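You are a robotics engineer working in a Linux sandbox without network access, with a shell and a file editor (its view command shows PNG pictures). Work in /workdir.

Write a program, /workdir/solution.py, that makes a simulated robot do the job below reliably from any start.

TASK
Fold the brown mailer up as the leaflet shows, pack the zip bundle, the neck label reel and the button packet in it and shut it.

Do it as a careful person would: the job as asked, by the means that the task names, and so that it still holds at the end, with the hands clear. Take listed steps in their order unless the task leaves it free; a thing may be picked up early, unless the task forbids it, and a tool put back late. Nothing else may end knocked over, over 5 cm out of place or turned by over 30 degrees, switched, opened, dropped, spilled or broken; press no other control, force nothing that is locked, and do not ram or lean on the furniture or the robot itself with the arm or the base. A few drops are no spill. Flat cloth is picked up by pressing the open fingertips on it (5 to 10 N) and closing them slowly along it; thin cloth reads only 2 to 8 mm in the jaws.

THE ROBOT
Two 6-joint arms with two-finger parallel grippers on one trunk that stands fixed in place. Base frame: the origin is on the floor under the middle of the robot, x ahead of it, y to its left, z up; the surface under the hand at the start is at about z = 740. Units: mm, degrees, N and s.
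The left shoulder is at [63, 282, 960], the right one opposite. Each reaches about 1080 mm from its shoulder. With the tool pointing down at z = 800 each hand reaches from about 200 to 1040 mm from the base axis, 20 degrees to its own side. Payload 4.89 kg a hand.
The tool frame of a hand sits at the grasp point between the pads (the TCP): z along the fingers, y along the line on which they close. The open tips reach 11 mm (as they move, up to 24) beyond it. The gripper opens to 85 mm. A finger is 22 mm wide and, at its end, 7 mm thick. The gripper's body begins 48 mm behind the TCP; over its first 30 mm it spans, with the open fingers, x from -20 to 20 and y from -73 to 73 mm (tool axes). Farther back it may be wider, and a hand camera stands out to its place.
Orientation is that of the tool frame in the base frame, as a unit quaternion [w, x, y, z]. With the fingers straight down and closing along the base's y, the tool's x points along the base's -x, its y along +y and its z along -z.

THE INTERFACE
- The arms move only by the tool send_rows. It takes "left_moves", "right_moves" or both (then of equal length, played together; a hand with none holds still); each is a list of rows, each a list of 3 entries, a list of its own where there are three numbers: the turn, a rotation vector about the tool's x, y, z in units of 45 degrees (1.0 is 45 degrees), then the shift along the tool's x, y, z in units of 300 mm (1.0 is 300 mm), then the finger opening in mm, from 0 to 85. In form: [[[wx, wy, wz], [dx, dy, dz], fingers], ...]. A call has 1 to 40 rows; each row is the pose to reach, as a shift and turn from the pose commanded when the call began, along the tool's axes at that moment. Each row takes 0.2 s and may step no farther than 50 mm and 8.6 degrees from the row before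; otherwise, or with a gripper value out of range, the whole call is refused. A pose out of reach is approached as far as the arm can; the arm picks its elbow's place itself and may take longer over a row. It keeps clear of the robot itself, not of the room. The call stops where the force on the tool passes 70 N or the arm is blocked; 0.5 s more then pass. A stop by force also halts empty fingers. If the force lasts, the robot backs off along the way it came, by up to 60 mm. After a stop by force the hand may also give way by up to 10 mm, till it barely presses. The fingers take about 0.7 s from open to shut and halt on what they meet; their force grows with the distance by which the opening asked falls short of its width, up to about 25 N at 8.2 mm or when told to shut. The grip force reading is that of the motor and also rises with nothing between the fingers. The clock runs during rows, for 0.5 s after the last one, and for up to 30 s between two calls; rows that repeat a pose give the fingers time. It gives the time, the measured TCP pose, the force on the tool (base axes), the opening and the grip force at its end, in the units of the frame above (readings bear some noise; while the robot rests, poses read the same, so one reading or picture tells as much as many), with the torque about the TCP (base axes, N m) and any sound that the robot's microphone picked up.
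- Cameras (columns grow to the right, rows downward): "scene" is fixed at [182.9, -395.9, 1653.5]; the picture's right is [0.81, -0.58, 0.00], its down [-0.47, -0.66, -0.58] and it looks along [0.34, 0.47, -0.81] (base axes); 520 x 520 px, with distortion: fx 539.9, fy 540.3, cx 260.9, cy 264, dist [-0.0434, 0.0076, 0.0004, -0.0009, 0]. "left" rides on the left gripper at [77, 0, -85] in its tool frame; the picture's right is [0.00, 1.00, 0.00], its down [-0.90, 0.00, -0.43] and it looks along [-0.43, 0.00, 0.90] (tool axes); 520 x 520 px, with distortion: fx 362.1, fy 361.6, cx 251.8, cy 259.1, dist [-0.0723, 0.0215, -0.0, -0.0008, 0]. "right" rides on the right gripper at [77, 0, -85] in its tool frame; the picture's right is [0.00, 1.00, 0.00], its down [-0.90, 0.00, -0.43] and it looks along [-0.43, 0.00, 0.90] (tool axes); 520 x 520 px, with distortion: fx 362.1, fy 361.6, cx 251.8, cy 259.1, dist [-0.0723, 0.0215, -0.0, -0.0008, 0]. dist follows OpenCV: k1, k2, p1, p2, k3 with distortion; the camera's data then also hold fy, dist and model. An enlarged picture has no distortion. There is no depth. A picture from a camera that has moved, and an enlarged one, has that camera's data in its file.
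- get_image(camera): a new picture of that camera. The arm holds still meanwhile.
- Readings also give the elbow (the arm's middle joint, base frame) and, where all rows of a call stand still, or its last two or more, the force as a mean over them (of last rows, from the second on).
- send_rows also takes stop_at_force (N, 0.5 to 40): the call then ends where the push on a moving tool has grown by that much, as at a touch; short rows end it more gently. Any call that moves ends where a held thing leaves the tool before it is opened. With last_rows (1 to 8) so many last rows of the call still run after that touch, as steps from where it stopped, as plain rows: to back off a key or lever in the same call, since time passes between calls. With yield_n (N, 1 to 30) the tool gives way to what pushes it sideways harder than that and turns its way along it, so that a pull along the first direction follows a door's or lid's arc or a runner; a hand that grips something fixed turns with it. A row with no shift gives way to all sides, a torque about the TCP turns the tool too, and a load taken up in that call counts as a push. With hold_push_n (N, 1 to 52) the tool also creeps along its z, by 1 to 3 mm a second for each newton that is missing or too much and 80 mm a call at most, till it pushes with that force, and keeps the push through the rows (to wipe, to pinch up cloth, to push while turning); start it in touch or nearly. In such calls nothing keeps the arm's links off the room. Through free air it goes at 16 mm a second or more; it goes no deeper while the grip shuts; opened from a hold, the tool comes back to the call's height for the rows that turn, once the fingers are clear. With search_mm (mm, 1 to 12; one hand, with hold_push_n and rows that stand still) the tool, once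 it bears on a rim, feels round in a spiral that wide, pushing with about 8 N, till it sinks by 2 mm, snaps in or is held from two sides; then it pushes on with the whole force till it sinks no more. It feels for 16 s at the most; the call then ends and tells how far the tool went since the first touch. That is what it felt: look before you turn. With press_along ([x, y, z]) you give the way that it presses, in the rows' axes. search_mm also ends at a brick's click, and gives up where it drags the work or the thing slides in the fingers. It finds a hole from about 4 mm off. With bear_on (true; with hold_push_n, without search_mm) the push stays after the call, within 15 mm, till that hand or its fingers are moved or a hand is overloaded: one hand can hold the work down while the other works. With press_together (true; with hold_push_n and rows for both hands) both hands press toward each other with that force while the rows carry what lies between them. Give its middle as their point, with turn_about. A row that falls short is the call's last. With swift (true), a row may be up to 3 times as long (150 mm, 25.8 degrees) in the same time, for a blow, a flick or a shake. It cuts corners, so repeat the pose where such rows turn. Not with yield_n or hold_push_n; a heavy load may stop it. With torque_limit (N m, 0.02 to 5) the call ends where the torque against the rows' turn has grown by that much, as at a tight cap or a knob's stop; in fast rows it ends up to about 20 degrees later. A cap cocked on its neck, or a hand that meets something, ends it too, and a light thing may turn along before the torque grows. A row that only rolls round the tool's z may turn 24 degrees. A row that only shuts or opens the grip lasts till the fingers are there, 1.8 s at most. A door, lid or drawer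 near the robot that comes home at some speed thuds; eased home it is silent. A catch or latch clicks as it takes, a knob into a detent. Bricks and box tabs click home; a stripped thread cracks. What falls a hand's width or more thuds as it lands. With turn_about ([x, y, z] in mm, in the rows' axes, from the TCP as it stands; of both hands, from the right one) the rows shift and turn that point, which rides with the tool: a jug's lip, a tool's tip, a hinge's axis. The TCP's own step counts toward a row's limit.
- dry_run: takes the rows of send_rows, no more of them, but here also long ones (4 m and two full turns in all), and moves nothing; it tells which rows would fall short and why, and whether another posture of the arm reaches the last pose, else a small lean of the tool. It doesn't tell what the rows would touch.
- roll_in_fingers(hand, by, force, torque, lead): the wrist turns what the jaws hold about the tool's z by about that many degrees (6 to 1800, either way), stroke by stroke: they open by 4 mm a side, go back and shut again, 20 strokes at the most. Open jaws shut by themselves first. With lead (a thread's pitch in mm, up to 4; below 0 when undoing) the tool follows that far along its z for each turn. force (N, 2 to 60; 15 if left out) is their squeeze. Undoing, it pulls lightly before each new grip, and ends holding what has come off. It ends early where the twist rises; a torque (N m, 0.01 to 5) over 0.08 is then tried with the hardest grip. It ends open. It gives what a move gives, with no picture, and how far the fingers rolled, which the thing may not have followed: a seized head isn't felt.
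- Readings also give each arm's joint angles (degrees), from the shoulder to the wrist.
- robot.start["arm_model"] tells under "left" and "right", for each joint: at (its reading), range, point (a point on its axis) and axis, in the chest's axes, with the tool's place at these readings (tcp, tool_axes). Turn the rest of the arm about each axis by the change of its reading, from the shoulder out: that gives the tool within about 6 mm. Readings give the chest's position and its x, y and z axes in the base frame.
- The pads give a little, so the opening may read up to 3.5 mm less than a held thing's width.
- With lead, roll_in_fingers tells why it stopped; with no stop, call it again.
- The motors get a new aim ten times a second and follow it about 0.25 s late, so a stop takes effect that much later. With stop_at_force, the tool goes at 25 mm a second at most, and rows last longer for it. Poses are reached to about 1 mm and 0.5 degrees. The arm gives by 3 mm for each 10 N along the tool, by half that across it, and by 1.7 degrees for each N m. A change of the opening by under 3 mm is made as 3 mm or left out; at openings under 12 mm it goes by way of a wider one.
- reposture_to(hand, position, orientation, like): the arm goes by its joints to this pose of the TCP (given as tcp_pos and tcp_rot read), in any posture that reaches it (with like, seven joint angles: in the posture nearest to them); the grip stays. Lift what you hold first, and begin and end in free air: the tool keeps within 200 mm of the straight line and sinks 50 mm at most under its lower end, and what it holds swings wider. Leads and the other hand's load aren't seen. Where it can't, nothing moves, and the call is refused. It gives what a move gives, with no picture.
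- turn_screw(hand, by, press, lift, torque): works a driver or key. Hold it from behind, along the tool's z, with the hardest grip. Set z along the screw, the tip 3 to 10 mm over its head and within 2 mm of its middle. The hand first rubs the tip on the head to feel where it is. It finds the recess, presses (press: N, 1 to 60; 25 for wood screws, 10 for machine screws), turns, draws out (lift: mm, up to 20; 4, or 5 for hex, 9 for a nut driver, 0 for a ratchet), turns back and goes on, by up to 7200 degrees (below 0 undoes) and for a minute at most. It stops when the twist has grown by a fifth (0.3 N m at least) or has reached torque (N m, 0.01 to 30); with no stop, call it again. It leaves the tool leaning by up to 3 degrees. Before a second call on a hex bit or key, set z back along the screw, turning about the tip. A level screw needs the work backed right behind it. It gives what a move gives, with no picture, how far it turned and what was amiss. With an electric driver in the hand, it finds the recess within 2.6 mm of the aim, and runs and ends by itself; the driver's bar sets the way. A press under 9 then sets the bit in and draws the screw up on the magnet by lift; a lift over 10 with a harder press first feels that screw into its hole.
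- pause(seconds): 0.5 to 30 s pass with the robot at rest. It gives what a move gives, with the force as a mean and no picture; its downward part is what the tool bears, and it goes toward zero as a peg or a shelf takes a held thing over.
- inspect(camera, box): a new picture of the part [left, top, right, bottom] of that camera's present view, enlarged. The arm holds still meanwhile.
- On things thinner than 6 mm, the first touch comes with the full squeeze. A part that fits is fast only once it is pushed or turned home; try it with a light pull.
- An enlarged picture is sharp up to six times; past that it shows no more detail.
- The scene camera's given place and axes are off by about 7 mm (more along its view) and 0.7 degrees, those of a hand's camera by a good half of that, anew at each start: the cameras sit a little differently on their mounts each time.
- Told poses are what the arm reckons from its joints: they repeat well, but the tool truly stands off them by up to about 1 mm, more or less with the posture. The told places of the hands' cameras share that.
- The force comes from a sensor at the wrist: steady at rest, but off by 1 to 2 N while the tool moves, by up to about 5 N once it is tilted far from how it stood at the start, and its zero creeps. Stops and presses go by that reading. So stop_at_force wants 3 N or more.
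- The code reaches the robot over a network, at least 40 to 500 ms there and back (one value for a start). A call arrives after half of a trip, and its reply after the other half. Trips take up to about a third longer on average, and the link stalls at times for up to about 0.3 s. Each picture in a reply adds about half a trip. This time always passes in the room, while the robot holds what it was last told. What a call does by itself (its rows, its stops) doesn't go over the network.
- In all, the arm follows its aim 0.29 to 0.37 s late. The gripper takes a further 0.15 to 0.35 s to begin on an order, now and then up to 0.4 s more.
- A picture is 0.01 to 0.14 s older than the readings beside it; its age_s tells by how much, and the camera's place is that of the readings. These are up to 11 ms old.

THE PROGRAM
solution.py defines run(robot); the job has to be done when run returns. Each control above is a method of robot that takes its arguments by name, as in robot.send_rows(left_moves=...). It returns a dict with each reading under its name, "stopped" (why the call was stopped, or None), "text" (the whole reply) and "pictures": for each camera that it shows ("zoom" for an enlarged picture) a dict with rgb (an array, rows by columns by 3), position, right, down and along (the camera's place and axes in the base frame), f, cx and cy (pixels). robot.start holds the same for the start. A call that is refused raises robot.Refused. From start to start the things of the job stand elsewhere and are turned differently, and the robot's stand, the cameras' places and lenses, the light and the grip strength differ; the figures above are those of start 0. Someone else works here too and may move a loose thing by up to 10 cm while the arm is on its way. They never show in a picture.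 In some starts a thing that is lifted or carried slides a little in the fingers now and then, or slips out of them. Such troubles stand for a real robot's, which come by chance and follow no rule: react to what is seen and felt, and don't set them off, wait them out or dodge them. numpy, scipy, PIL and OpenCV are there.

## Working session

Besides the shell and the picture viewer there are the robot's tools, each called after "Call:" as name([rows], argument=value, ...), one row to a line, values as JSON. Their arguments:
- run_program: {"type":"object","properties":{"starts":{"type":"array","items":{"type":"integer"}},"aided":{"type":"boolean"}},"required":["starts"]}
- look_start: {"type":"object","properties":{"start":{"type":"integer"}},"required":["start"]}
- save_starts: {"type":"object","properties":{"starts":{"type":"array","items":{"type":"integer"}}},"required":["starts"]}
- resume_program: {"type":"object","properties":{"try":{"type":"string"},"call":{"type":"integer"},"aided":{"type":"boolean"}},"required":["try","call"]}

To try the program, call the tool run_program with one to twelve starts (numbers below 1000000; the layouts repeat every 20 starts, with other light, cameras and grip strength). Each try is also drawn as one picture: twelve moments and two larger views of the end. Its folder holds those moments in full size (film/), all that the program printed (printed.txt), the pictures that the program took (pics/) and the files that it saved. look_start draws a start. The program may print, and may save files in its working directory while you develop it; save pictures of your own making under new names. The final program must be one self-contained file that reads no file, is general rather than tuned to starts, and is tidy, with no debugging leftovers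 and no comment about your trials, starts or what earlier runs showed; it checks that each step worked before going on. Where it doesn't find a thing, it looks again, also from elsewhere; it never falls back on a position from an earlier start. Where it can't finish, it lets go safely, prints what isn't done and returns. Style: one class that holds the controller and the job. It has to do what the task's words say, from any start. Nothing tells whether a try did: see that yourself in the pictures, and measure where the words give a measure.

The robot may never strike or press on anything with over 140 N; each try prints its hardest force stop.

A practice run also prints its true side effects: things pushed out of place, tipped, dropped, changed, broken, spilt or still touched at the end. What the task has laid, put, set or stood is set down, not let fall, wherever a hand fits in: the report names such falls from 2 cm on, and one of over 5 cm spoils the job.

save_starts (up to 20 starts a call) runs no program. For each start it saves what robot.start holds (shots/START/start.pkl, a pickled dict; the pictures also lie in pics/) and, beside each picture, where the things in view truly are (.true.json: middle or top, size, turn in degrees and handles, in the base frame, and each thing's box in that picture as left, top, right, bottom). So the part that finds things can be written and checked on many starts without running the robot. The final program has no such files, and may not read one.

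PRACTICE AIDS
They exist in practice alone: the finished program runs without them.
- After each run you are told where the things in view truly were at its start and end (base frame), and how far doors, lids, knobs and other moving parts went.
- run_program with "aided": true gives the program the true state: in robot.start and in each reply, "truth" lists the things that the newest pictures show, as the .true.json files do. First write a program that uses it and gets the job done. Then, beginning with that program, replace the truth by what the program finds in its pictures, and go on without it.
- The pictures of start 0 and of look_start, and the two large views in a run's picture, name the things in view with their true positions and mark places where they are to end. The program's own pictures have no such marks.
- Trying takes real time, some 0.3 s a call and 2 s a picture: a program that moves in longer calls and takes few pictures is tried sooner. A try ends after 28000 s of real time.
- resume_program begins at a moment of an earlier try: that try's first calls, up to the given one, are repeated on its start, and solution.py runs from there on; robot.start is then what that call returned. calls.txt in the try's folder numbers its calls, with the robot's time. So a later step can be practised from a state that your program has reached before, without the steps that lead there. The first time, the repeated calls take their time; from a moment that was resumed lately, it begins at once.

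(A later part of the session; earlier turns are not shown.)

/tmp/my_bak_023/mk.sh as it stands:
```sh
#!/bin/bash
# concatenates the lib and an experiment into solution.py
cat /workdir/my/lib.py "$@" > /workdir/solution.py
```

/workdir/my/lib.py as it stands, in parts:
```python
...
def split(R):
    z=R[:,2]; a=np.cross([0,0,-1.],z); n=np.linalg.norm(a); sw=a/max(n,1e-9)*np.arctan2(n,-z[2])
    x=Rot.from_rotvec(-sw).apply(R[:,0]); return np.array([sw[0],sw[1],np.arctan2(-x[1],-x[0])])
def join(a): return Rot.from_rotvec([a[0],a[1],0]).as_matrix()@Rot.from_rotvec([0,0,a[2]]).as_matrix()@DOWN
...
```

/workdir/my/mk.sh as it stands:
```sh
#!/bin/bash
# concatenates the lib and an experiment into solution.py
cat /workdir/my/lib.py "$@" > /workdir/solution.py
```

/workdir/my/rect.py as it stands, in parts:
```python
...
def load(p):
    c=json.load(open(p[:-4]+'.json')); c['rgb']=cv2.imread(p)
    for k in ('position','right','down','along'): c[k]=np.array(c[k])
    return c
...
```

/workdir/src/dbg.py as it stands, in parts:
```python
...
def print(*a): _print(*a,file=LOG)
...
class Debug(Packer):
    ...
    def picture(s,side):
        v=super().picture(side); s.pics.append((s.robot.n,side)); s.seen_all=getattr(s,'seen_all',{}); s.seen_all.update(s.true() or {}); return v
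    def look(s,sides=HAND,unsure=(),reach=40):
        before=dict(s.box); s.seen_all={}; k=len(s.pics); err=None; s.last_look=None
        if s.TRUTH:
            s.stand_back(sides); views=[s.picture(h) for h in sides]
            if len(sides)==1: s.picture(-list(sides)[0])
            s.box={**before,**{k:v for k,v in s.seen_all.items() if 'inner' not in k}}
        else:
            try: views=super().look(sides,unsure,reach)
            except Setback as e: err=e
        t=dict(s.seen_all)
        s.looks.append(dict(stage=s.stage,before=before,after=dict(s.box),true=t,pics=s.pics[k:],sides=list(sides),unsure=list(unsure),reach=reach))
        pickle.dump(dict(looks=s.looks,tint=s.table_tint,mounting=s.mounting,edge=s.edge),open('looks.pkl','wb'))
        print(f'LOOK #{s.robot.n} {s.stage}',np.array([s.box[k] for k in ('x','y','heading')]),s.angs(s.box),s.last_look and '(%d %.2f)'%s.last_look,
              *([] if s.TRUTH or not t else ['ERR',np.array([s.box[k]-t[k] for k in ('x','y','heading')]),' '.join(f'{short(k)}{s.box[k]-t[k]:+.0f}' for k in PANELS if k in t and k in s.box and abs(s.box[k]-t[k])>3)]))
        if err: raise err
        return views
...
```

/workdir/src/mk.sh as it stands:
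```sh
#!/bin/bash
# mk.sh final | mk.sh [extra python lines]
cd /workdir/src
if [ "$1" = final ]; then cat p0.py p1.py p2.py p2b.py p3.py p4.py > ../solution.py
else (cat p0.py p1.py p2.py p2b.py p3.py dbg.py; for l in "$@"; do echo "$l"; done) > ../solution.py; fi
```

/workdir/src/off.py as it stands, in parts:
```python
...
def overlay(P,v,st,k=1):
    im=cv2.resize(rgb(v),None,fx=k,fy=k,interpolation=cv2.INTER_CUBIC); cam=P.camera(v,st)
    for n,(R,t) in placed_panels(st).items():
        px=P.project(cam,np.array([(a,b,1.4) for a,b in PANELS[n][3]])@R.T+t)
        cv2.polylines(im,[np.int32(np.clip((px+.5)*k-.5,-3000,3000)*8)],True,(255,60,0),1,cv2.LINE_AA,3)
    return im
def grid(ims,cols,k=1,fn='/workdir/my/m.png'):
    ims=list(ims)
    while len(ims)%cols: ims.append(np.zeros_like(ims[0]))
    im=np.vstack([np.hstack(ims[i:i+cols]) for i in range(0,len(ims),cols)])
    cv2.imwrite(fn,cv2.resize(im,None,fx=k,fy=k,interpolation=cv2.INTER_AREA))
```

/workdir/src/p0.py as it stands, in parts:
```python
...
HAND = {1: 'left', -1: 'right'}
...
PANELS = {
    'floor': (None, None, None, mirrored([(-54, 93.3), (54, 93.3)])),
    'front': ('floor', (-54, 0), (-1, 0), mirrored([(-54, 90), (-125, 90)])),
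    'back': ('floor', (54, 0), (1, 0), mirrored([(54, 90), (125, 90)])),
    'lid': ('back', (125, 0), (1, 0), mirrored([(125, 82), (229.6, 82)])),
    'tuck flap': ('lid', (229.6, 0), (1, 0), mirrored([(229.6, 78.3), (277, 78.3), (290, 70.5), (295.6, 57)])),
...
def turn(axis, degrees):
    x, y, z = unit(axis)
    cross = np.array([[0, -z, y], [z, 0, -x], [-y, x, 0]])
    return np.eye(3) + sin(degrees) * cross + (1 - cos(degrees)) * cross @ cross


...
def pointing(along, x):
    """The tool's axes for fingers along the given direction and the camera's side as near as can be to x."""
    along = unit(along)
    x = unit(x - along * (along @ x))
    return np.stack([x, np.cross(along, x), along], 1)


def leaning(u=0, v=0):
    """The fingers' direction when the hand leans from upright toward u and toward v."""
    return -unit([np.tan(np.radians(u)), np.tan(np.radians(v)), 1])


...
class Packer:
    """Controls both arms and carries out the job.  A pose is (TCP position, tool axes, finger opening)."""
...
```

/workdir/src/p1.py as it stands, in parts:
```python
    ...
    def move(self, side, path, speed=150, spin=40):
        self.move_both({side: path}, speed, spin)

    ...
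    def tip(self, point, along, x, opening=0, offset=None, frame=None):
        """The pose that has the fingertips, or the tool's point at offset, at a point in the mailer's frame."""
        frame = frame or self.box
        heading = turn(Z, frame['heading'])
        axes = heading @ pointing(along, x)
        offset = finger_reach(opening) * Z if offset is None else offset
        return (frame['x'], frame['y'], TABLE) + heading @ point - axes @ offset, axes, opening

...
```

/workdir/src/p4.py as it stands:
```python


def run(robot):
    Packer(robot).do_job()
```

View /workdir/runs/026_start16/film.png

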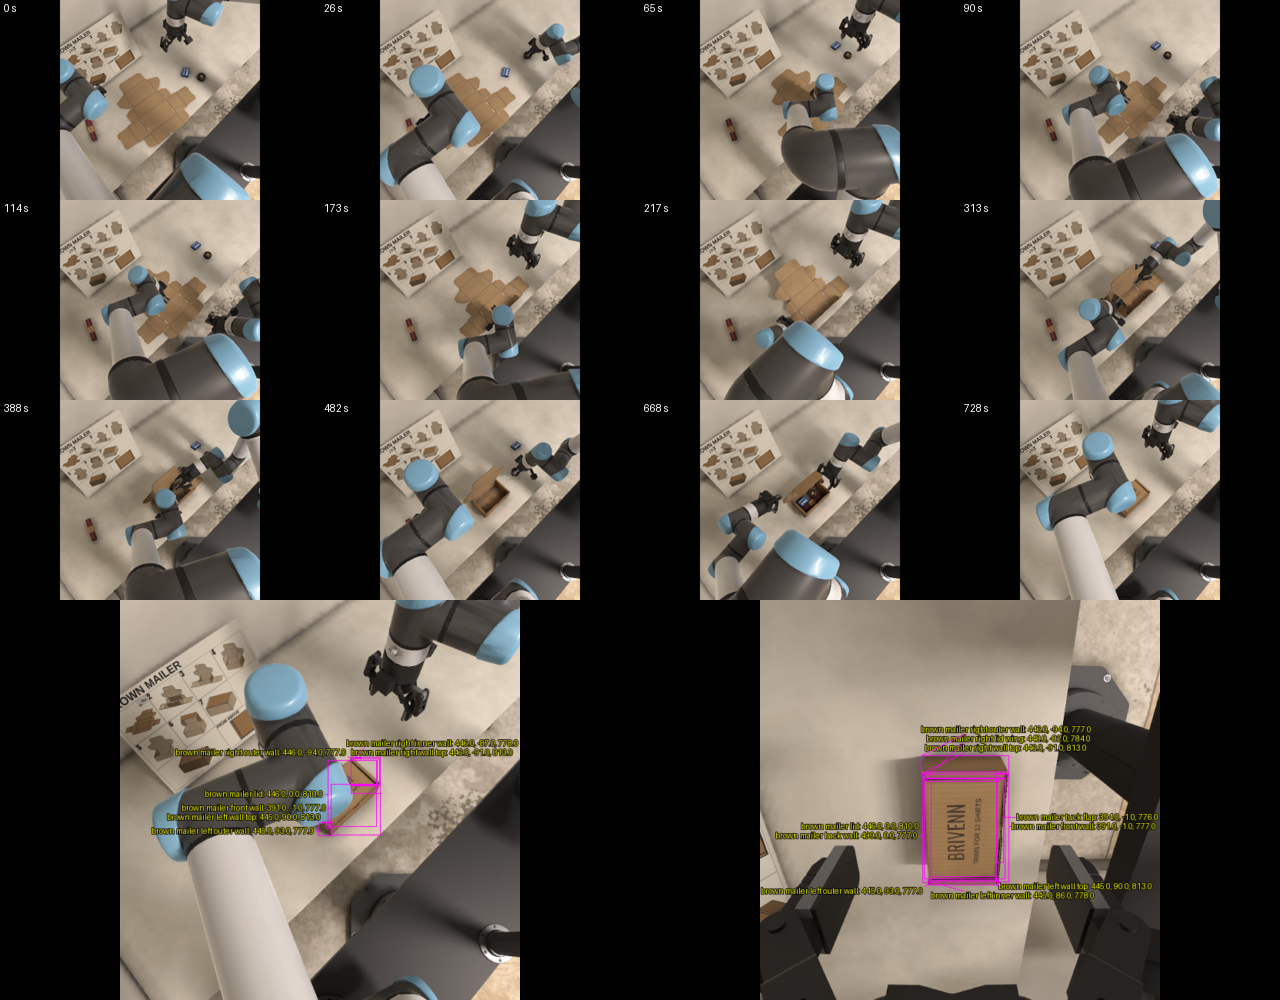

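```bash
cd /workdir; ls -l --time-style=full-iso runs/026_start16 | cut -c30- | head -12; ls -l --time-style=full-iso runs/026_start16/pics | sed -n '2p;$p' | cut -c30-; sed -n '/== raise_front/,/== lift_back/p' runs/026_start16/log.txt | cut -c1-200; sed -n '/== pack neck/,/LOOK #183/p' runs/026_start3/log.txt | cut -c1-130; sed -n '44,47p' runs/026_start16/calls.txt | cut -c1-300
```

```text
724 1970-01-01 00:00:00.000000000 +0000 calls.txt
096 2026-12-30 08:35:54.396692766 +0000 film
873 1970-01-01 00:00:00.000000000 +0000 film.png
958 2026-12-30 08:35:13.976691289 +0000 log.txt
370 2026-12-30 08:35:13.976691289 +0000 looks.pkl
096 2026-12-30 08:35:13.952691288 +0000 pics
  0 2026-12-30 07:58:35.635586249 +0000 printed.txt
898 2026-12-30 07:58:35.363826346 +0000 solution.py
561 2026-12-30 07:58:50.626875046 +0000 state_006.pkl
625 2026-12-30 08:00:07.506704343 +0000 state_029.pkl
641 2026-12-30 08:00:52.794616784 +0000 state_038.pkl
70 1970-01-01 00:00:00.000000000 +0000 000_left.json
39 1970-01-01 00:00:00.000000000 +0000 364_right.png
== raise_front t=71 call 38 edge 300.0
  #39 raise_front:766 |r p[-153. -100.  172.] e[-0.3  0.3  0.7] F[-1.  0. -0.] o0.0 c[0. 0.] z2 h0 
  #40 press_down:260 |l p[28.  7. 35.] e[-0.1  0.  -0.5] F[-1.  0. -0.] o0.0 c[0. 0.] z2 h0 
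  #41 press_down:261 |l p[28.  7. 29.] e[-0.2  0.1 15. ] F[-1. -1.  2.] o0.0 c[0. 0.] z1 h0  STOP touch
  #42 press_down:263 |l p[28.  7. 28.] e[ 0.4  0.1 -1.3] F[-12.   2.  45.] o0.0 c[0. 0.] z1 h0 
  #43 raise_front:768 |r p[-153.  -39.   36.] e[-0.4  0.8 34.8] F[-1.  0.  0.] o0.0 c[0. 0.] z1 h0 
Setback: the right hand fell short of its pose
  #44 let_go:300 |l p[28.  7. 28.] e[0. 0. 0.] F[-11.   2.  45.] o0.0 c[0. 0.] z1 h0 
  #45 let_go:301 |l p[ 50.  29. 100.] e[ -1.6   0.2 -15.5] F[-1. -0. -0.] o0.0 c[3.1 2.9] z2 h0 
  #46 let_go:300 |r p[-152.  -40.   37.] e[0. 0. 0.] F[-1.  0.  0.] o0.0 c[3.1 2.9] z2 h0 
  #47 let_go:301 |r p[-189.  -40.  122.] e[ 0.4  0.2 -0.4] F[-2.  0. -1.] o0.0 c[3.1 2.9] z2 h0 
  #48 stand_back:286 |l p[ 18. 139. 320.] e[ 0.6 -0.4  0.4] F[ 0.  0. -0.] o85.2 |r p[  13. -140.  320.] e[-0.  -0.1  0.3] F[-0.  0.  0.] o85.2 c[3.1 2.9] z2 h0 
  #49 stand_back:286 |l p[ 18. 139. 320.] e[ 0.7 -0.5  0.1] F[ 0. -0. -0.] o85.2 |r p[  12. -141.  320.] e[-0.4 -0.3  0. ] F[-0. -0.  0.] o85.2 c[3.1 2.9] z2 h0 
LOOK #51 raise_front [398.  16.   1.]  None
  #52 raise_front:766 |r p[-153. -100.  172.] e[-0.4  0.3  0.3] F[-1. -0. -0.] o0.0 c[0. 0.] z2 h0 
  #53 press_down:260 |l p[29.  6. 36.] e[ 0.8 -0.9 -0.3] F[-1.  1.  0.] o0.0 c[0. 0.] z2 h0 
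  #54 press_down:261 |l p[28.  6. 29.] e[ 0.5 -0.7 15. ] F[-1. -0.  2.] o0.0 c[0. 0.] z1 h0  STOP touch
  #55 press_down:263 |l p[28.  6. 28.] e[ 0.7 -0.7 -1.3] F[-9.  1. 44.] o0.0 c[0. 0.] z1 h0 
  #56 raise_front:768 |r p[-154.  -40.   34.] e[-1.2  0.3 31.9] F[-2. -0.  0.] o0.0 c[0. 0.] z1 h0 
Setback: the right hand fell short of its pose
  #57 let_go:300 |l p[28.  6. 28.] e[0. 0. 0.] F[-9.  1. 44.] o0.0 c[0. 0.] z1 h0 
  #58 let_go:301 |l p[ 50.  30. 100.] e[ -0.8   1.  -15.8] F[-1.  0. -0.] o0.0 c[3.1 2.9] z2 h0 
  #59 let_go:300 |r p[-153.  -40.   33.] e[0. 0. 0.] F[-1. -0.  0.] o0.0 c[3.1 2.9] z2 h0 
  #60 let_go:301 |r p[-190.  -40.  119.] e[ 0.5 -0.1  0.2] F[-1.  0. -0.] o0.0 c[3.1 2.9] z2 h0 
  #61 stand_back:286 |l p[ 18. 140. 320.] e[ 0.6 -0.   0.1] F[ 0.  0. -0.] o85.2 |r p[  13. -140.  320.] e[ 0.1 -0.2 -0.2] F[-0. -0.  0.] o85.2 c[3.1 2.9] z2 h0 
  #62 stand_back:286 |l p[ 18. 140. 320.] e[ 0.5 -0.  -0.1] F[ 0.  0. -0.] o85.2 |r p[  12. -141.  320.] e[-0.3 -0.3 -0.1] F[-1.  0.  0.] o85.2 c[3.1 2.9] z2 h0 
LOOK #64 raise_front [401.  19.   1.]  None
  #65 raise_front:766 |r p[-153. -100.  172.] e[-0.4 -0.2  0.1] F[-1.  0. -0.] o0.0 c[0. 0.] z2 h0 
  #66 press_down:260 |l p[27.  6. 36.] e[-0.4 -1.1  0.2] F[-1.  0.  0.] o0.0 c[0. 0.] z2 h0 
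  #67 press_down:261 |l p[28.  6. 29.] e[-0.1 -0.9 15. ] F[-1. -0.  2.] o0.0 c[0. 0.] z1 h0  STOP touch
  #68 press_down:263 |l p[28.  6. 27.] e[ 0.3 -0.9 -1.4] F[-9.  1. 44.] o0.0 c[0. 0.] z1 h0 
  #69 raise_front:768 |r p[-153.  -40.    2.] e[-0.9  0.3  0.6] F[-2.  0.  0.] o0.0 c[0. 0.] z1 h0 
  #70 raise_front:770 |r p[-26. -40.  60.] e[-2.3 -0.1  2.2] F[-6. -1.  5.] o0.0 c[0. 0.] z1 h0 f=138 lfe=-6 rfe=-6
  #72 raise_front:773 |r p[-109.  -40.   70.] e[-0.9 -0.3  0.5] F[-1. -0. -0.] o0.0 c[0. 0.] z1 h0 f=83
  #73 raise_front:774 |r p[-108. -190.  190.] e[-0.5 -0.2  0.4] F[-2.  0. -0.] o0.0 c[0. 0.] z1 h0 f=83
  #74 stop_pressing:268 |l p[ 26.   6. 124.] e[ -1.7   0.4 -15.5] F[-1. -0. -1.] o0.0 c[0. 0.] z2 h0 f=82
  #75 stand_back:286 |l p[ 18. 140. 320.] e[ 0.7 -0.2 -0.3] F[-0.  0. -1.] o85.2 |r p[  12. -141.  320.] e[-0.3 -0.5  0.5] F[-0.  0.  0.] o85.2 c[0. 0.] z2 h0 f=82
LOOK #77 raise_front [401.  19.   1.] f=82 None
RESULT raise_front True
== lift_back t=164 call 77 edge 300.0
== pack neck label reel t=390 call 169 edge 450.0
  #170 pick:610 |r p[ -26. -391.  169.] e[ 0.   0.4 -0.9] F[ 0. -0.  0.] o85.1 c[0. 0.] z1 h0 b=90 lfe=90 lbe=90 lO=90 lT=87 lI=92
GOODS {'but': (array([ 700.7, -343.2]), 25, array([2.7, 1.8])), 'nec': (array([ 531.6, -388. ]), 0, array([0.6, 2. ]))}
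  #172 pick:621 |r p[ -29. -386.   53.] e[ 0.3 -0.1 -0.5] F[ 1. -1.  2.] o70.3 c[0. 0.] z1 h0 lfe=90 lbe=90 lO=90 lT=87 lI=92 rfe=
  #173 pick:622 |r p[ -29. -386.   25.] e[ 0.4 -0.1 -1.2] F[ 0. -1.  2.] o70.3 c[0. 0.] z1 h0 lfe=90 lbe=90 lO=90 lT=87 lI=92 rfe=
  #174 pick:624 |r p[ -29. -386.   25.] e[ 0.1  0.  -1. ] F[ 0. -1.  2.] o50.0 c[0. 0.] z1 h0 lfe=90 lbe=90 lO=90 lT=87 lI=92 rfe=
  #175 pick:627 |r p[ -29. -385.   53.] e[ 0.   0.1 -1.2] F[ 1. -0. -0.] o50.0 c[0. 0.] z1 h0 lfe=90 lbe=90 lO=90 lT=87 lI=92 rfe=
  #176 pack:709 |r p[  14. -230.   53.] e[-0.4  0.3 -0.7] F[ 1. -1.  2.] o42.9 c[0. 0.] z1 h0 f=90 b=90 rfe=90 rbe=90 rO=90 rT=91 
  #177 pack:709 |r p[  14. -230.   53.] e[-0.4  0.3 -0.7] F[ 1. -1.  1.] o42.9 c[0. 0.] z1 h0 f=90 b=90 rfe=90 rbe=90 rO=90 rT=91 
Setback: the neck label reel is not in the fingers
  #178 let_go:300 |r p[  14. -230.   54.] e[0. 0. 1.] F[ 1. -1.  1.] o64.8 c[0. 0.] z1 h0 f=90 b=90 rfe=90 rbe=90 rO=90 rT=91 rI=8
  #179 let_go:301 |r p[  -9. -230.  145.] e[ 0.8 -0.1  0.3] F[ 1. -1.  1.] o64.8 c[0. 0.] z1 h0 f=90 lT=87 rfe=90 rbe=90 rO=90 rT=
  #180 stand_back:286 |l p[ 15. 140. 320.] e[0.1 0.3 0.1] F[-0. -0. -0.] o85.1 |r p[  16. -139.  320.] e[0.5 1.  0.5] F[ 0. -0. -1
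  #181 stand_back:286 |l p[ 15. 140. 320.] e[ 0.  -0.1  0.1] F[-0.  0. -0.] o85.1 |r p[  15. -141.  319.] e[ 0.4 -0.6 -0.7] F[-0. 
LOOK #183 pack neck label reel [556.   1.   0.] f=90 b=90 lfe=90 lbe=90 lO=90 lT=87 rfe=90 rbe=90 rO=90 rT=91 None
44 84.7 s send_rows
45 86.9 s send_rows
46 88.2 s send_rows
47 90.4 s send_rows
```

```bash
cd /workdir/src; cat > t3.py <<'E'
# replays the logged looks offline: t3.py RUNDIR... [-s stage] [-i]
import sys,pickle,time; from off import *
args=sys.argv[1:]; stage=args[args.index('-s')+1] if '-s' in args else ''; dirs=[a for a in args if a[0].isdigit()]
def short(k): return ''.join(w[0] for w in k.split()[:-1])+{'wing':'W','outer':'O','top':'T','inner':'I','lid':'Lid','flap':'F'}.get(k.split()[-1],k.split()[-1][0])
ims=[]
for d in dirs:
    d='/workdir/runs/'+d.replace('_','_start'); D=pickle.load(open(d+'/looks.pkl','rb')); files=sorted(glob.glob(d+'/pics/*_left.png')+glob.glob(d+'/pics/*_right.png'))
    for L in D['looks']:
        if not L['stage'].startswith(stage): continue
        P=new(); P.table_tint=D['tint']; P.mounting=D['mounting']; P.edge=D['edge']; P.box=dict(L['before']); P.stand_back=lambda s:None
        F={}
        for n,h in L['pics']: F.setdefault(h,f"{d}/pics/{n:03d}_{HAND[h]}.png")
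        V_={}
        def pic(h):
            P.robot.f=F[h]; v=Packer.picture(P,h); v.f=F[h]; V_[h]=v; return v
        P.picture=pic; t=L['true']; t0=time.time(); err=''
        try: P.look(L['sides'],L['unsure'],L['reach'])
        except Setback as e: err='FAILED'
        print(d[-6:],L['pics'][0][0],L['stage'][:14],len(L['sides']),'(%d %.2f)'%P.last_look[:2],err,np.array([P.box[k]-t.get(k,np.nan) for k in ('x','y','heading')]).round(1),' '.join(f'{short(k)}{P.box[k]-t[k]:+.0f}' for k in PANELS if k in t and k in P.box and abs(P.box[k]-t[k])>2.5),f'{time.time()-t0:.1f}s')
        ims+=[overlay(P,v,P.box)[60:420,80:440] for v in V_.values()]
if '-i' in args: grid(ims,4)
E
python3 t3.py 026_3 026_16
```

```text
Traceback (most recent call last):
  File "/workdir/src/t3.py", line 17, in <module>
    try: P.look(L['sides'],L['unsure'],L['reach'])
         ~~~~~~^^^^^^^^^^^^^^^^^^^^^^^^^^^^^^^^^^^
  File "<string>", line 365, in look
  File "/workdir/src/t3.py", line 15, in pic
    P.robot.f=F[h]; v=Packer.picture(P,h); v.f=F[h]; V_[h]=v; return v
                      ~~~~~~~~~~~~~~^^^^^
  File "<string>", line 154, in picture
  File "/workdir/src/off.py", line 8, in get_image
    c=json.load(open(s.f[:-4]+'.json')); c['rgb']=cv2.imread(s.f)[:,:,::-1]; return {'pictures':{camera:c}}
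                ~~~~^^^^^^^^^^^^^^^^^^
FileNotFoundError: [Errno 2] No such file or directory: '/workdir/runs/026_start3/pics/028_left.json'
```

```bash
cd /workdir/src; python3 - <<'E'
s=open('t3.py').read()
s=s.replace("""files=sorted(glob.glob(d+'/pics/*_left.png')+glob.glob(d+'/pics/*_right.png'))
""","""files=[f for f in sorted(glob.glob(d+'/pics/*_left.png')+glob.glob(d+'/pics/*_right.png')) if '/000_' not in f]
    calls=[int(l.split()[0]) for l in open(d+'/calls.txt') if 'get_image' in l]; FN=dict(zip(calls[::-1],files[::-1]))
""").replace("""f"{d}/pics/{n:03d}_{HAND[h]}.png")""","FN[n])")
open('t3.py','w').write(s)
E
head -8 ../runs/026_start3/calls.txt; ls ../runs/026_start3/pics/*.png | wc -l; grep -c get_image ../runs/026_start3/calls.txt; python3 t3.py 026_3 026_16
```

```text
1 1.8 s send_rows
2 2.0 s get_image
3 2.5 s get_image
4 6.5 s send_rows
5 6.7 s get_image
6 7.1 s get_image
7 12.2 s send_rows
8 12.4 s get_image
57
54
start3 28 make_room 2 (496 0.99)  [ 0.5  1.6 -0.3] lT+3 0.4s
start3 37 bring_to_edge 2 (472 0.99)  [1.2 1.6 0.1]  0.3s
start3 50 raise_front 2 (496 0.99)  [0.8 1.3 0.2]  0.3s
start3 66 lift_back 2 (496 0.97)  [-1.7  0.6  0.4] f+20 lbe+3 lO-7 lT-3 rbe+3 0.3s
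start3 77 raise_back 2 (446 0.99)  [0.1 0.8 0.4]  0.3s
start3 83 close_side 1 1 (170 0.99)  [1.  0.8 0.6]  0.2s
start3 122 close_side 1 2 (346 0.98)  [0.6 1.1 0.1]  0.3s
start3 128 close_side -1 1 (176 0.99)  [1.1 0.6 0. ]  0.2s
start3 168 close_side -1 2 (325 0.98)  [0.9 1.7 0.3]  0.3s
start3 182 pack neck labe 2 (327 0.98)  [0.8 1.4 0.3]  0.4s
start3 198 pack neck labe 1 (151 0.98)  [1.  1.6 0.5]  0.2s
start3 208 pack neck labe 2 (327 0.97)  [1.  1.5 0.3]  0.3s
start3 218 pack button pa 1 (154 0.98)  [1.  1.5 0.5]  0.2s
start3 228 pack button pa 2 (328 0.97)  [0.8 1.5 0.3]  0.3s
start3 238 pack zip bundl 1 (178 0.97)  [0.4 1.4 0.1]  0.2s
start3 248 pack zip bundl 2 (331 0.96)  [0.7 1.4 0.3]  0.3s
start3 254 bend_flap 1 (170 0.98)  [ 1.2  1.2 -0. ]  0.2s
start3 268 bend_flap 2 (332 0.97)  [0.5 0.9 0.4]  0.3s
start3 280 fold_wing -1 2 (343 0.97)  [0.7 0.9 0.1] rW-47 0.3s
start3 291 fold_wing 1 2 (365 0.97)  [0.4 1.1 0.2] lW-45 0.3s
start3 308 shut 2 (406 0.99)  [0.5 1.  0.2] Lid-11 0.3s
tart16 28 make_room 2 (504 0.99)  [ 0.8 -0.9  0. ]  0.4s
tart16 37 bring_to_edge 2 (482 0.99)  [ 1.1 -0.6  0.4]  0.3s
tart16 50 raise_front 2 (483 0.99)  [ 1.  -1.1  0.3]  0.4s
tart16 63 raise_front 2 (488 0.98)  [ 0.6 -0.8  0.2]  0.4s
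tart16 76 raise_front 2 (490 0.99)  [ 1.  -0.9  0.2] rT+3 0.3s
tart16 92 lift_back 2 (452 0.98)  [-1.7 -1.2  0.3] f+21 lbe+3 lO-6 rbe+3 rO-10 rT-3 0.4s
tart16 103 raise_back 2 (452 0.99)  [ 0.7 -1.4  0.3]  0.3s
tart16 109 close_side 1 1 (171 0.99)  [ 1.2 -1.5  0.2]  0.2s
tart16 148 close_side 1 2 (349 0.99)  [ 0.8 -1.6 -0.1]  0.3s
tart16 154 close_side -1 1 (165 0.99)  [ 0.9 -1.9 -0.1]  0.2s
tart16 193 close_side -1 2 (329 0.98)  [ 1.8 -0.7  0.3]  0.3s
tart16 203 pack neck labe 1 (155 0.98)  [ 1.2 -1.3  0.3]  0.2s
tart16 213 pack neck labe 2 (324 0.98)  [ 1.8 -0.7  0.3]  0.3s
tart16 223 pack button pa 1 (155 0.98)  [ 1.  -1.4  0.3]  0.2s
tart16 233 pack button pa 2 (335 0.97)  [ 1.8 -0.8  0.3]  0.3s
tart16 243 pack zip bundl 1 (169 0.97)  [ 1.4 -0.5  0.1]  0.2s
tart16 253 pack zip bundl 2 (333 0.96)  [ 1.7 -0.8  0.4]  0.3s
tart16 259 bend_flap 1 (150 0.98)  [ 1.4 -1.2 -0.2]  0.2s
tart16 273 bend_flap 2 (341 0.97)  [ 1.7 -0.7  0.4]  0.3s
tart16 285 fold_wing -1 2 (354 0.97)  [ 1.3 -0.9  0.1] rW-50 0.3s
tart16 296 fold_wing 1 2 (353 0.98)  [ 1.8 -1.3  0.3] lW-50 0.3s
tart16 314 shut 2 (329 0.99)  [ 0.8 -0.9  0.2] Lid-11 0.3s
```

```bash
cd /workdir/src; python3 t3.py 026_16 -s lift -i >/dev/null; cp ../my/m.png /tmp/a.png;  python3 t3.py 026_16 -s "fold_wing 1" -i > /dev/null; cp ../my/m.png /tmp/b.png; python3 t3.py 026_16 -s shut -i >/dev/null; python3 -c "
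import cv2,numpy as np
a,b,c=[cv2.imread(f)[:,:720] for f in ('/tmp/a.png','/tmp/b.png','/workdir/my/m.png')]
cv2.imwrite('/workdir/my/m.png',np.vstack([a,b,c]))"
```

```text
(no output)
```

View /workdir/my/m.png

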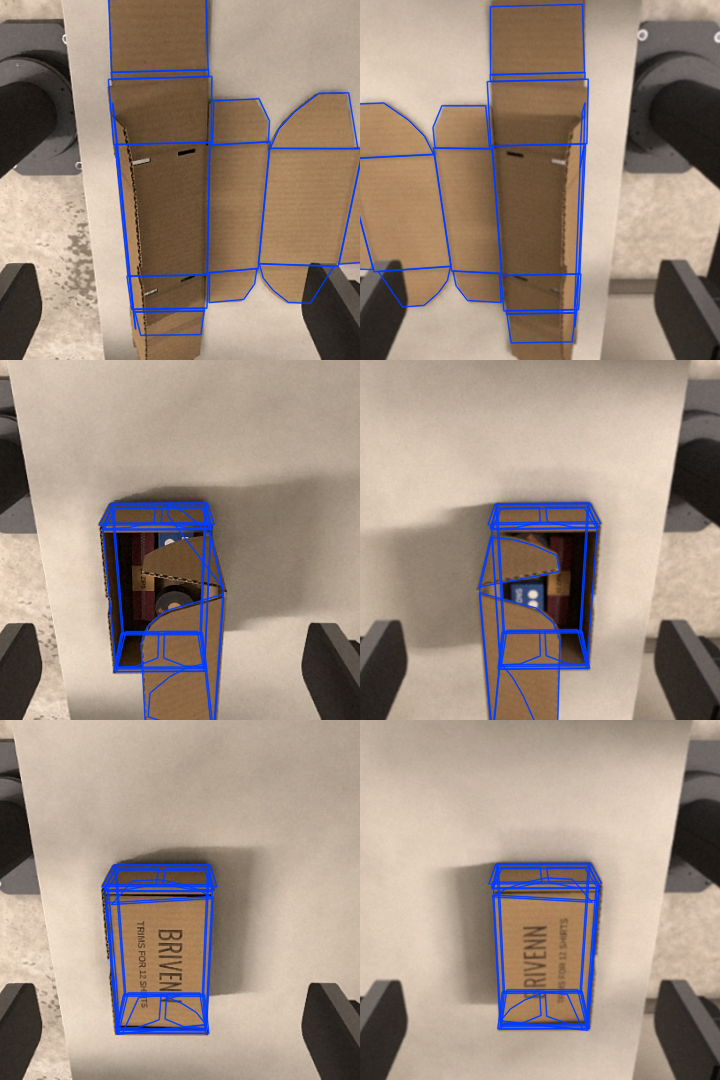

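```bash
cd /workdir; sed -n '/== lift_back/,/== close_side 1/p' runs/026_start16/log.txt | cut -c1-190
```

```text
== lift_back t=164 call 77 edge 300.0
  #78 pinch:790 |l p[-62.  36.  65.] e[ 0.2 -0.3  0.2] F[-1.  1. -0.] o22.4 c[0. 0.] z2 h0 f=82
  #79 pinch:791 |l p[-62.  36.  65.] e[ 0.3 -0.3  0.3] F[-1.  1. -1.] o2.8 c[0. 0.] z2 h0 f=83
  #80 lift_back:822 |l p[-62.  36.  66.] e[-0.1  0.  -0.7] F[-0.  1. -1.] o2.8 c[-1.  1.] z2 h0 f=82
  #81 lift_back:823 |l p[-62.  55. 100.] e[ 0.3 -0.3 -0.2] F[-1.  0. -1.] o2.8 |r p[ 263. -120.  144.] e[ 0.1 -0.5 -0.1] F[ 1. -2.  1.] o0.0 c[0. 5.] z43 h0 f=79 lO=2 lT=4
  #82 lift_back:825 |r p[263. -75.  24.] e[-0.5 -0.9  0.4] F[ 2. -3.  1.] o0.0 c[0. 5.] z43 h0 f=79 lO=2 lT=4
  #83 lift_back:826 |l p[-62.  35.  65.] e[ 0.3 -0.8  0.5] F[-1.  1.  2.] o2.8 c[0. 0.] z7 h0 f=88
  #84 lift_back:827 |l p[-62.  36.  65.] e[ 0.3 -0.6  0.1] F[-0.  1. -1.] o36.0 c[0. 0.] z7 h0 f=82
  #85 press_down:260 |l p[-3.  0. 35.] e[-0.2  0.1 -0.5] F[-1.  0. -0.] o0.0 c[-1.  1.] z6 h0 f=82
  #86 press_down:261 |l p[-3.  0. 27.] e[ 0.4  0.3 13.8] F[-1.  0.  1.] o0.0 c[-1.  1.] z2 h1 f=82 b=7 Lid=5 STOP touch
  #87 press_down:263 |l p[-3.  1. 25.] e[ 0.4  0.7 -1.8] F[-4.  5. 44.] o0.0 c[-1.  1.] z1 h1 f=82 b=7 Lid=5
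  #88 lift_back:830 |r p[ 81. -75. 209.] e[-1.5 -1.1 -0. ] F[ 2. -2.  2.] o0.0 c[-1.  1.] z1 h1 f=82 b=80 Lid=10 tF=2
  #89 lift_back:831 |r p[ 252. -165.   70.] e[-0.4 -0.6  0. ] F[ 1. -3.  1.] o0.0 c[-1.  1.] z1 h1 f=82 b=33
  #90 stop_pressing:268 |l p[ -3.  -3. 121.] e[ -0.6  -3.5 -16.8] F[-1.  0. -1.] o0.0 c[6. 1.] z30 h1 f=80 b=30
  #91 stand_back:286 |l p[ 16. 140. 320.] e[ 0.7 -0.4  0.3] F[-0. -0. -0.] o85.2 |r p[  14. -141.  319.] e[-0.8 -0.9 -1.1] F[ 0. -0.  0.] o85.2 c[6. 1.] z30 h1 f=80
LOOK #93 lift_back [401.   1.   1.] f=80 b=40 None
RESULT lift_back True
== raise_back t=211 call 93 edge 300.0
  #94 press_down:260 |l p[  1. 165.  23.] e[0.6 0.7 0.3] F[-1.  1. -1.] o85.2 c[-3.  -0.9] z3 h-2 f=80 b=30
  #95 press_down:261 |l p[  0. 165.  18.] e[ 0.5  0.7 17.4] F[-1.  1.  0.] o85.2 c[-3.  -0.9] z2 h-2 f=80 b=30 STOP touch
  #96 press_down:263 |l p[  1. 165.  17.] e[ 0.6  0.5 -0.8] F[-8. -2. 46.] o85.6 c[-3.  -0.9] z2 h-2 f=80 b=30
  #97 raise_back:848 |r p[242. -79.  78.] e[-0.1 -2.   0.8] F[ 4. -9.  4.] o0.0 c[-3.   0.1] z16 h-2 f=80 lO=3 lT=3
  #98 raise_back:849 |r p[-64. -77. 115.] e[-1.2  0.2  0.4] F[ 2. -2.  2.] o0.0 c[-3.  -0.9] z2 h-2 f=80 Lid=12 lbe=-2
  #100 raise_back:851 |r p[ 146. -227.  196.] e[-1.2 -0.5 -0.5] F[ 0. -2.  1.] o0.0 c[-3.  -0.9] z2 h-2 f=80 b=79
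  #101 stop_pressing:268 |l p[  1. 194. 126.] e[  0.1  -0.7 -12.7] F[-2.  1. -2.] o85.2 c[-3.   0.1] z1 h-2 f=80 b=79
  #102 stand_back:286 |l p[ 18. 139. 320.] e[ 0.9 -0.7  0. ] F[ 0.  0. -0.] o85.2 |r p[  13. -140.  319.] e[ 0.2 -0.1 -0.6] F[-0.  0.  0.] o85.2 c[-3.   0.1] z1 h-2 b=79
LOOK #104 raise_back [398.   1.  -1.] f=80 b=79 None
RESULT raise_back True
== close_side 1 t=254 call 104 edge 300.0
```

```bash
cd /workdir/src; cat > /tmp/probe.py <<'E'
def run(robot):
    P=Debug(robot); P.box=dict(x=0,y=0,heading=0)
    P.move(-1,[P.tip((300,-60,120),leaning(-28,0),-V)],200)
    for y in (-40,-140,-240,60):
      for lean,yaw in ((28,0),(22,0),(16,0),(28,25),(28,-25),(28,50)):
        R=turn(Z,yaw); along=R@leaning(-lean,0); inward=np.sign(pointing(along,R@-V)[0,1])
        start,axes,_=P.aim[-1]; xs=list(range(290,212,-2))
        poses=[P.tip((x,y,0),along,R@-V,0,(0,11*inward,7.8)) for x in xs]
        r=robot.dry_run(right_moves=[[(Rotation.from_matrix(axes.T @ t).as_rotvec() / (np.pi / 4)).tolist(),(axes.T @ (p - start) / 300).tolist(),0] for p,t,_ in poses])
        print(y,lean,yaw,r['text'][:330].replace('\n',' '))
E
./mk.sh "$(cat /tmp/probe.py)"
```

```text
(no output)
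```

Call:
run_program(starts=[16], aided=true)

```text
start 16: the program ran to its end; ended at 13 s after 25 calls; force stops 0; side effects: none; picture: runs/027_start16/film.png
truly, at the start (base frame, mm): brown mailer middle [426.0, 113.0, 741.0], turned -96.0 degrees; zip bundle middle [618.0, 430.0, 748.0], turned -19.0 degrees; brown mailer inside top [430.0, 113.0, 743.0], turned -96.0 degrees; neck label reel middle [422.0, -244.0, 748.0], turned 61.0 degrees; button packet middle [508.0, -197.0, 748.0], turned -57.0 degrees; brown mailer left lid wing middle [613.0, 202.0, 741.0], turned to 0.0 degrees (shut 90.0, open 0.0); brown mailer left back ear middle [526.0, 217.0, 741.0], turned to 0.0 degrees (shut 90.0, open 0.0); brown mailer left inner wall middle [448.0, 318.0, 741.0], turned to 0.0 degrees (shut 90.0, open 0.0); brown mailer right lid wing middle [591.0, -13.0, 741.0], turned to 0.0 degrees (shut 90.0, open 0.0); brown mailer left wall top middle [444.0, 280.0, 741.0], turned to 0.0 degrees (shut 90.0, open 0.0); brown mailer right back ear middle [502.0, -10.0, 741.0], turned to 0.0 degrees (shut 90.0, open 0.0); brown mailer left outer wall middle [440.0, 241.0, 741.0], turned to -0.0 degrees (shut 90.0, open 0.0); brown mailer right inner wall middle [404.0, -92.0, 741.0], turned to 0.0 degrees (shut 90.0, open 0.0); brown mailer right wall top middle [408.0, -54.0, 741.0], turned to 0.0 degrees (shut 90.0, open 0.0); brown mailer lid middle [603.0, 94.0, 741.0], turned to -0.0 degrees (shut 90.0, open 0.0); brown mailer right outer wall middle [413.0, -15.0, 741.0], turned to -0.0 degrees (shut 90.0, open 0.0)
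truly, at the end (base frame, mm): brown mailer middle [426.0, 113.0, 741.0], turned -96.0 degrees; zip bundle middle [618.0, 430.0, 748.0], turned -19.0 degrees; brown mailer inside top [430.0, 113.0, 743.0], turned -96.0 degrees; neck label reel middle [422.0, -244.0, 748.0], turned 61.0 degrees; button packet middle [508.0, -197.0, 748.0], turned -57.0 degrees; brown mailer right front ear middle [326.0, 9.0, 741.0], turned to -0.0 degrees (shut 90.0, open 0.0); brown mailer right wall top middle [408.0, -54.0, 741.0], turned to 0.0 degrees (shut 90.0, open 0.0); brown mailer right inner wall middle [404.0, -92.0, 741.0], turned to 0.0 degrees (shut 90.0, open 0.0); brown mailer right outer wall middle [413.0, -15.0, 741.0], turned to -0.0 degrees (shut 90.0, open 0.0); brown mailer front wall middle [337.0, 122.0, 741.0], turned to 0.0 degrees (shut 90.0, open 0.0); brown mailer right back ear middle [502.0, -10.0, 741.0], turned to 0.0 degrees (shut 90.0, open 0.0); brown mailer left lid wing middle [613.0, 202.0, 741.0], turned to 0.0 degrees (shut 90.0, open 0.0); brown mailer left back ear middle [526.0, 217.0, 741.0], turned to 0.0 degrees (shut 90.0, open 0.0); brown mailer left inner wall middle [448.0, 318.0, 741.0], turned to 0.0 degrees (shut 90.0, open 0.0); brown mailer left wall top middle [444.0, 280.0, 741.0], turned to 0.0 degrees (shut 90.0, open 0.0); brown mailer left outer wall middle [440.0, 241.0, 741.0], turned to -0.0 degrees (shut 90.0, open 0.0)
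truly, parts that move: brown mailer left lid wing turns from 90 (shut) to 0 (open) degrees: 0 at the start, 0 to 0 on the way, 0 at the end; brown mailer left back ear turns from 90 (shut) to 0 (open) degrees: 0 at the start, 0 to 0 on the way, 0 at the end; brown mailer left inner wall turns from 90 (shut) to 0 (open) degrees: 0 at the start, 0 to 0 on the way, 0 at the end; brown mailer right lid wing turns from 90 (shut) to 0 (open) degrees: 0 at the start, 0 to 0 on the way, 0 at the end; brown mailer left wall top turns from 90 (shut) to 0 (open) degrees: 0 at the start, 0 to 0 on the way, 0 at the end; brown mailer right back ear turns from 90 (shut) to 0 (open) degrees: 0 at the start, 0 to 0 on the way, 0 at the end; brown mailer left outer wall turns from 90 (shut) to 0 (open) degrees: -0 at the start, -0 to -0 on the way, -0 at the end; brown mailer right inner wall turns from 90 (shut) to 0 (open) degrees: 0 at the start, 0 to 0 on the way, 0 at the end
```

```bash
cd /workdir; sed -n 2,3p runs/027_start16/log.txt; cut -c1-110 runs/027_start16/log.txt | tail -n +4
```

```text
-40 28 0 right hand would fall short: row 17, 18, 19, 20, 21, 22, 23, 24, 25, 26, 27, 28, 29, 30, 31, 32, 33, 34, 35, 36, 37, 38, 39 (row 17: the arm would meet the robot's body; short by 3.0 mm and 0.0 degrees; no clear posture reaches the last pose from here)
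-40 22 0 right hand would fall short: row 19, 20, 21, 22, 23, 24, 25, 26, 27, 28, 29, 30, 31, 32, 33, 34, 35, 36, 37, 38, 39 (row 19: the arm would meet the robot's body; short by 4.0 mm and 0.0 degrees; no clear posture reaches the last pose from here)
-40 16 0 right hand would fall short: row 22, 23, 24, 25, 26, 27, 28, 29, 30, 31, 32, 33, 34, 35, 36, 37, 38, 
-40 28 25 right hand would fall short: row 19, 20, 21, 22, 23, 24, 25, 26, 27, 28, 29, 30, 31, 32, 33, 34, 35,
-40 28 -25 right hand would fall short: row 19, 20, 21, 22, 23, 24, 25, 26, 27, 28, 29, 30, 31, 32, 33, 34, 35
-40 28 50 right hand would fall short: row 30, 31, 32, 33, 34, 35, 36, 37, 38, 39 (row 30: the arm would meet 
-140 28 0 right hand would fall short: row 17, 18, 19, 20, 21, 22, 23, 24, 25, 26, 27, 28, 29, 30, 31, 32, 33,
-140 22 0 right hand would fall short: row 19, 20, 21, 22, 23, 24, 25, 26, 27, 28, 29, 30, 31, 32, 33, 34, 35,
-140 16 0 right hand would fall short: row 22, 23, 24, 25, 26, 27, 28, 29, 30, 31, 32, 33, 34, 35, 36, 37, 38,
-140 28 25 right hand would fall short: row 1, 2, 3, 4, 5, 6, 7, 8, 9, 10, 11, 12, 13, 14, 15, 16, 17, 18, 19,
-140 28 -25 right hand would fall short: row 19, 20, 21, 22, 23, 24, 25, 26, 27, 28, 29, 30, 31, 32, 33, 34, 3
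-140 28 50 right hand would fall short: row 1, 2, 3, 4, 5, 6, 7, 8, 9, 10, 11, 12, 13, 14, 15, 16, 17, 18, 19,
-240 28 0 right hand would fall short: row 1, 2, 3, 4, 5, 6, 7, 8, 9, 10, 11, 12, 13, 14, 15, 16, 17, 18, 19, 
-240 22 0 right hand would fall short: row 1, 2, 3, 4, 5, 6, 7, 8, 9, 10, 11, 12, 13, 14, 15, 16, 17, 18, 19, 
-240 16 0 right hand would fall short: row 1, 2, 3, 4, 5, 6, 7, 8, 9, 10, 11, 12, 13, 14, 15, 16, 17, 18, 19, 
-240 28 25 right hand would fall short: row 1, 2, 3, 4, 5, 6, 7, 8, 9, 10, 11, 12, 13, 14, 15, 16, 17, 18, 19,
-240 28 -25 right hand would fall short: row 1, 2, 3, 4, 5, 6, 7, 8, 9, 10, 11, 12, 13, 14, 15, 16, 17, 18, 19
-240 28 50 right hand would fall short: row 1, 2, 3, 4, 5, 6, 7, 8, 9, 10, 11, 12, 13, 14, 15, 16, 17, 18, 19,
60 28 0 right hand would fall short: row 17, 18, 19, 20, 21, 22, 23, 24, 25, 26, 27, 28, 29, 30, 31, 32, 33, 3
60 22 0 right hand would fall short: row 19, 20, 21, 22, 23, 24, 25, 26, 27, 28, 29, 30, 31, 32, 33, 34, 35, 3
60 16 0 right hand would fall short: row 22, 23, 24, 25, 26, 27, 28, 29, 30, 31, 32, 33, 34, 35, 36, 37, 38, 3
60 28 25 right hand would fall short: row 19, 20, 21, 22, 23, 24, 25, 26, 27, 28, 29, 30, 31, 32, 33, 34, 35, 
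60 28 -25 right hand would fall short: row 19, 20, 21, 22, 23, 24, 25, 26, 27, 28, 29, 30, 31, 32, 33, 34, 35,
60 28 50 right hand would fall short: row 30, 31, 32, 33, 34, 35, 36, 37, 38, 39 (row 30: the arm would meet t
```

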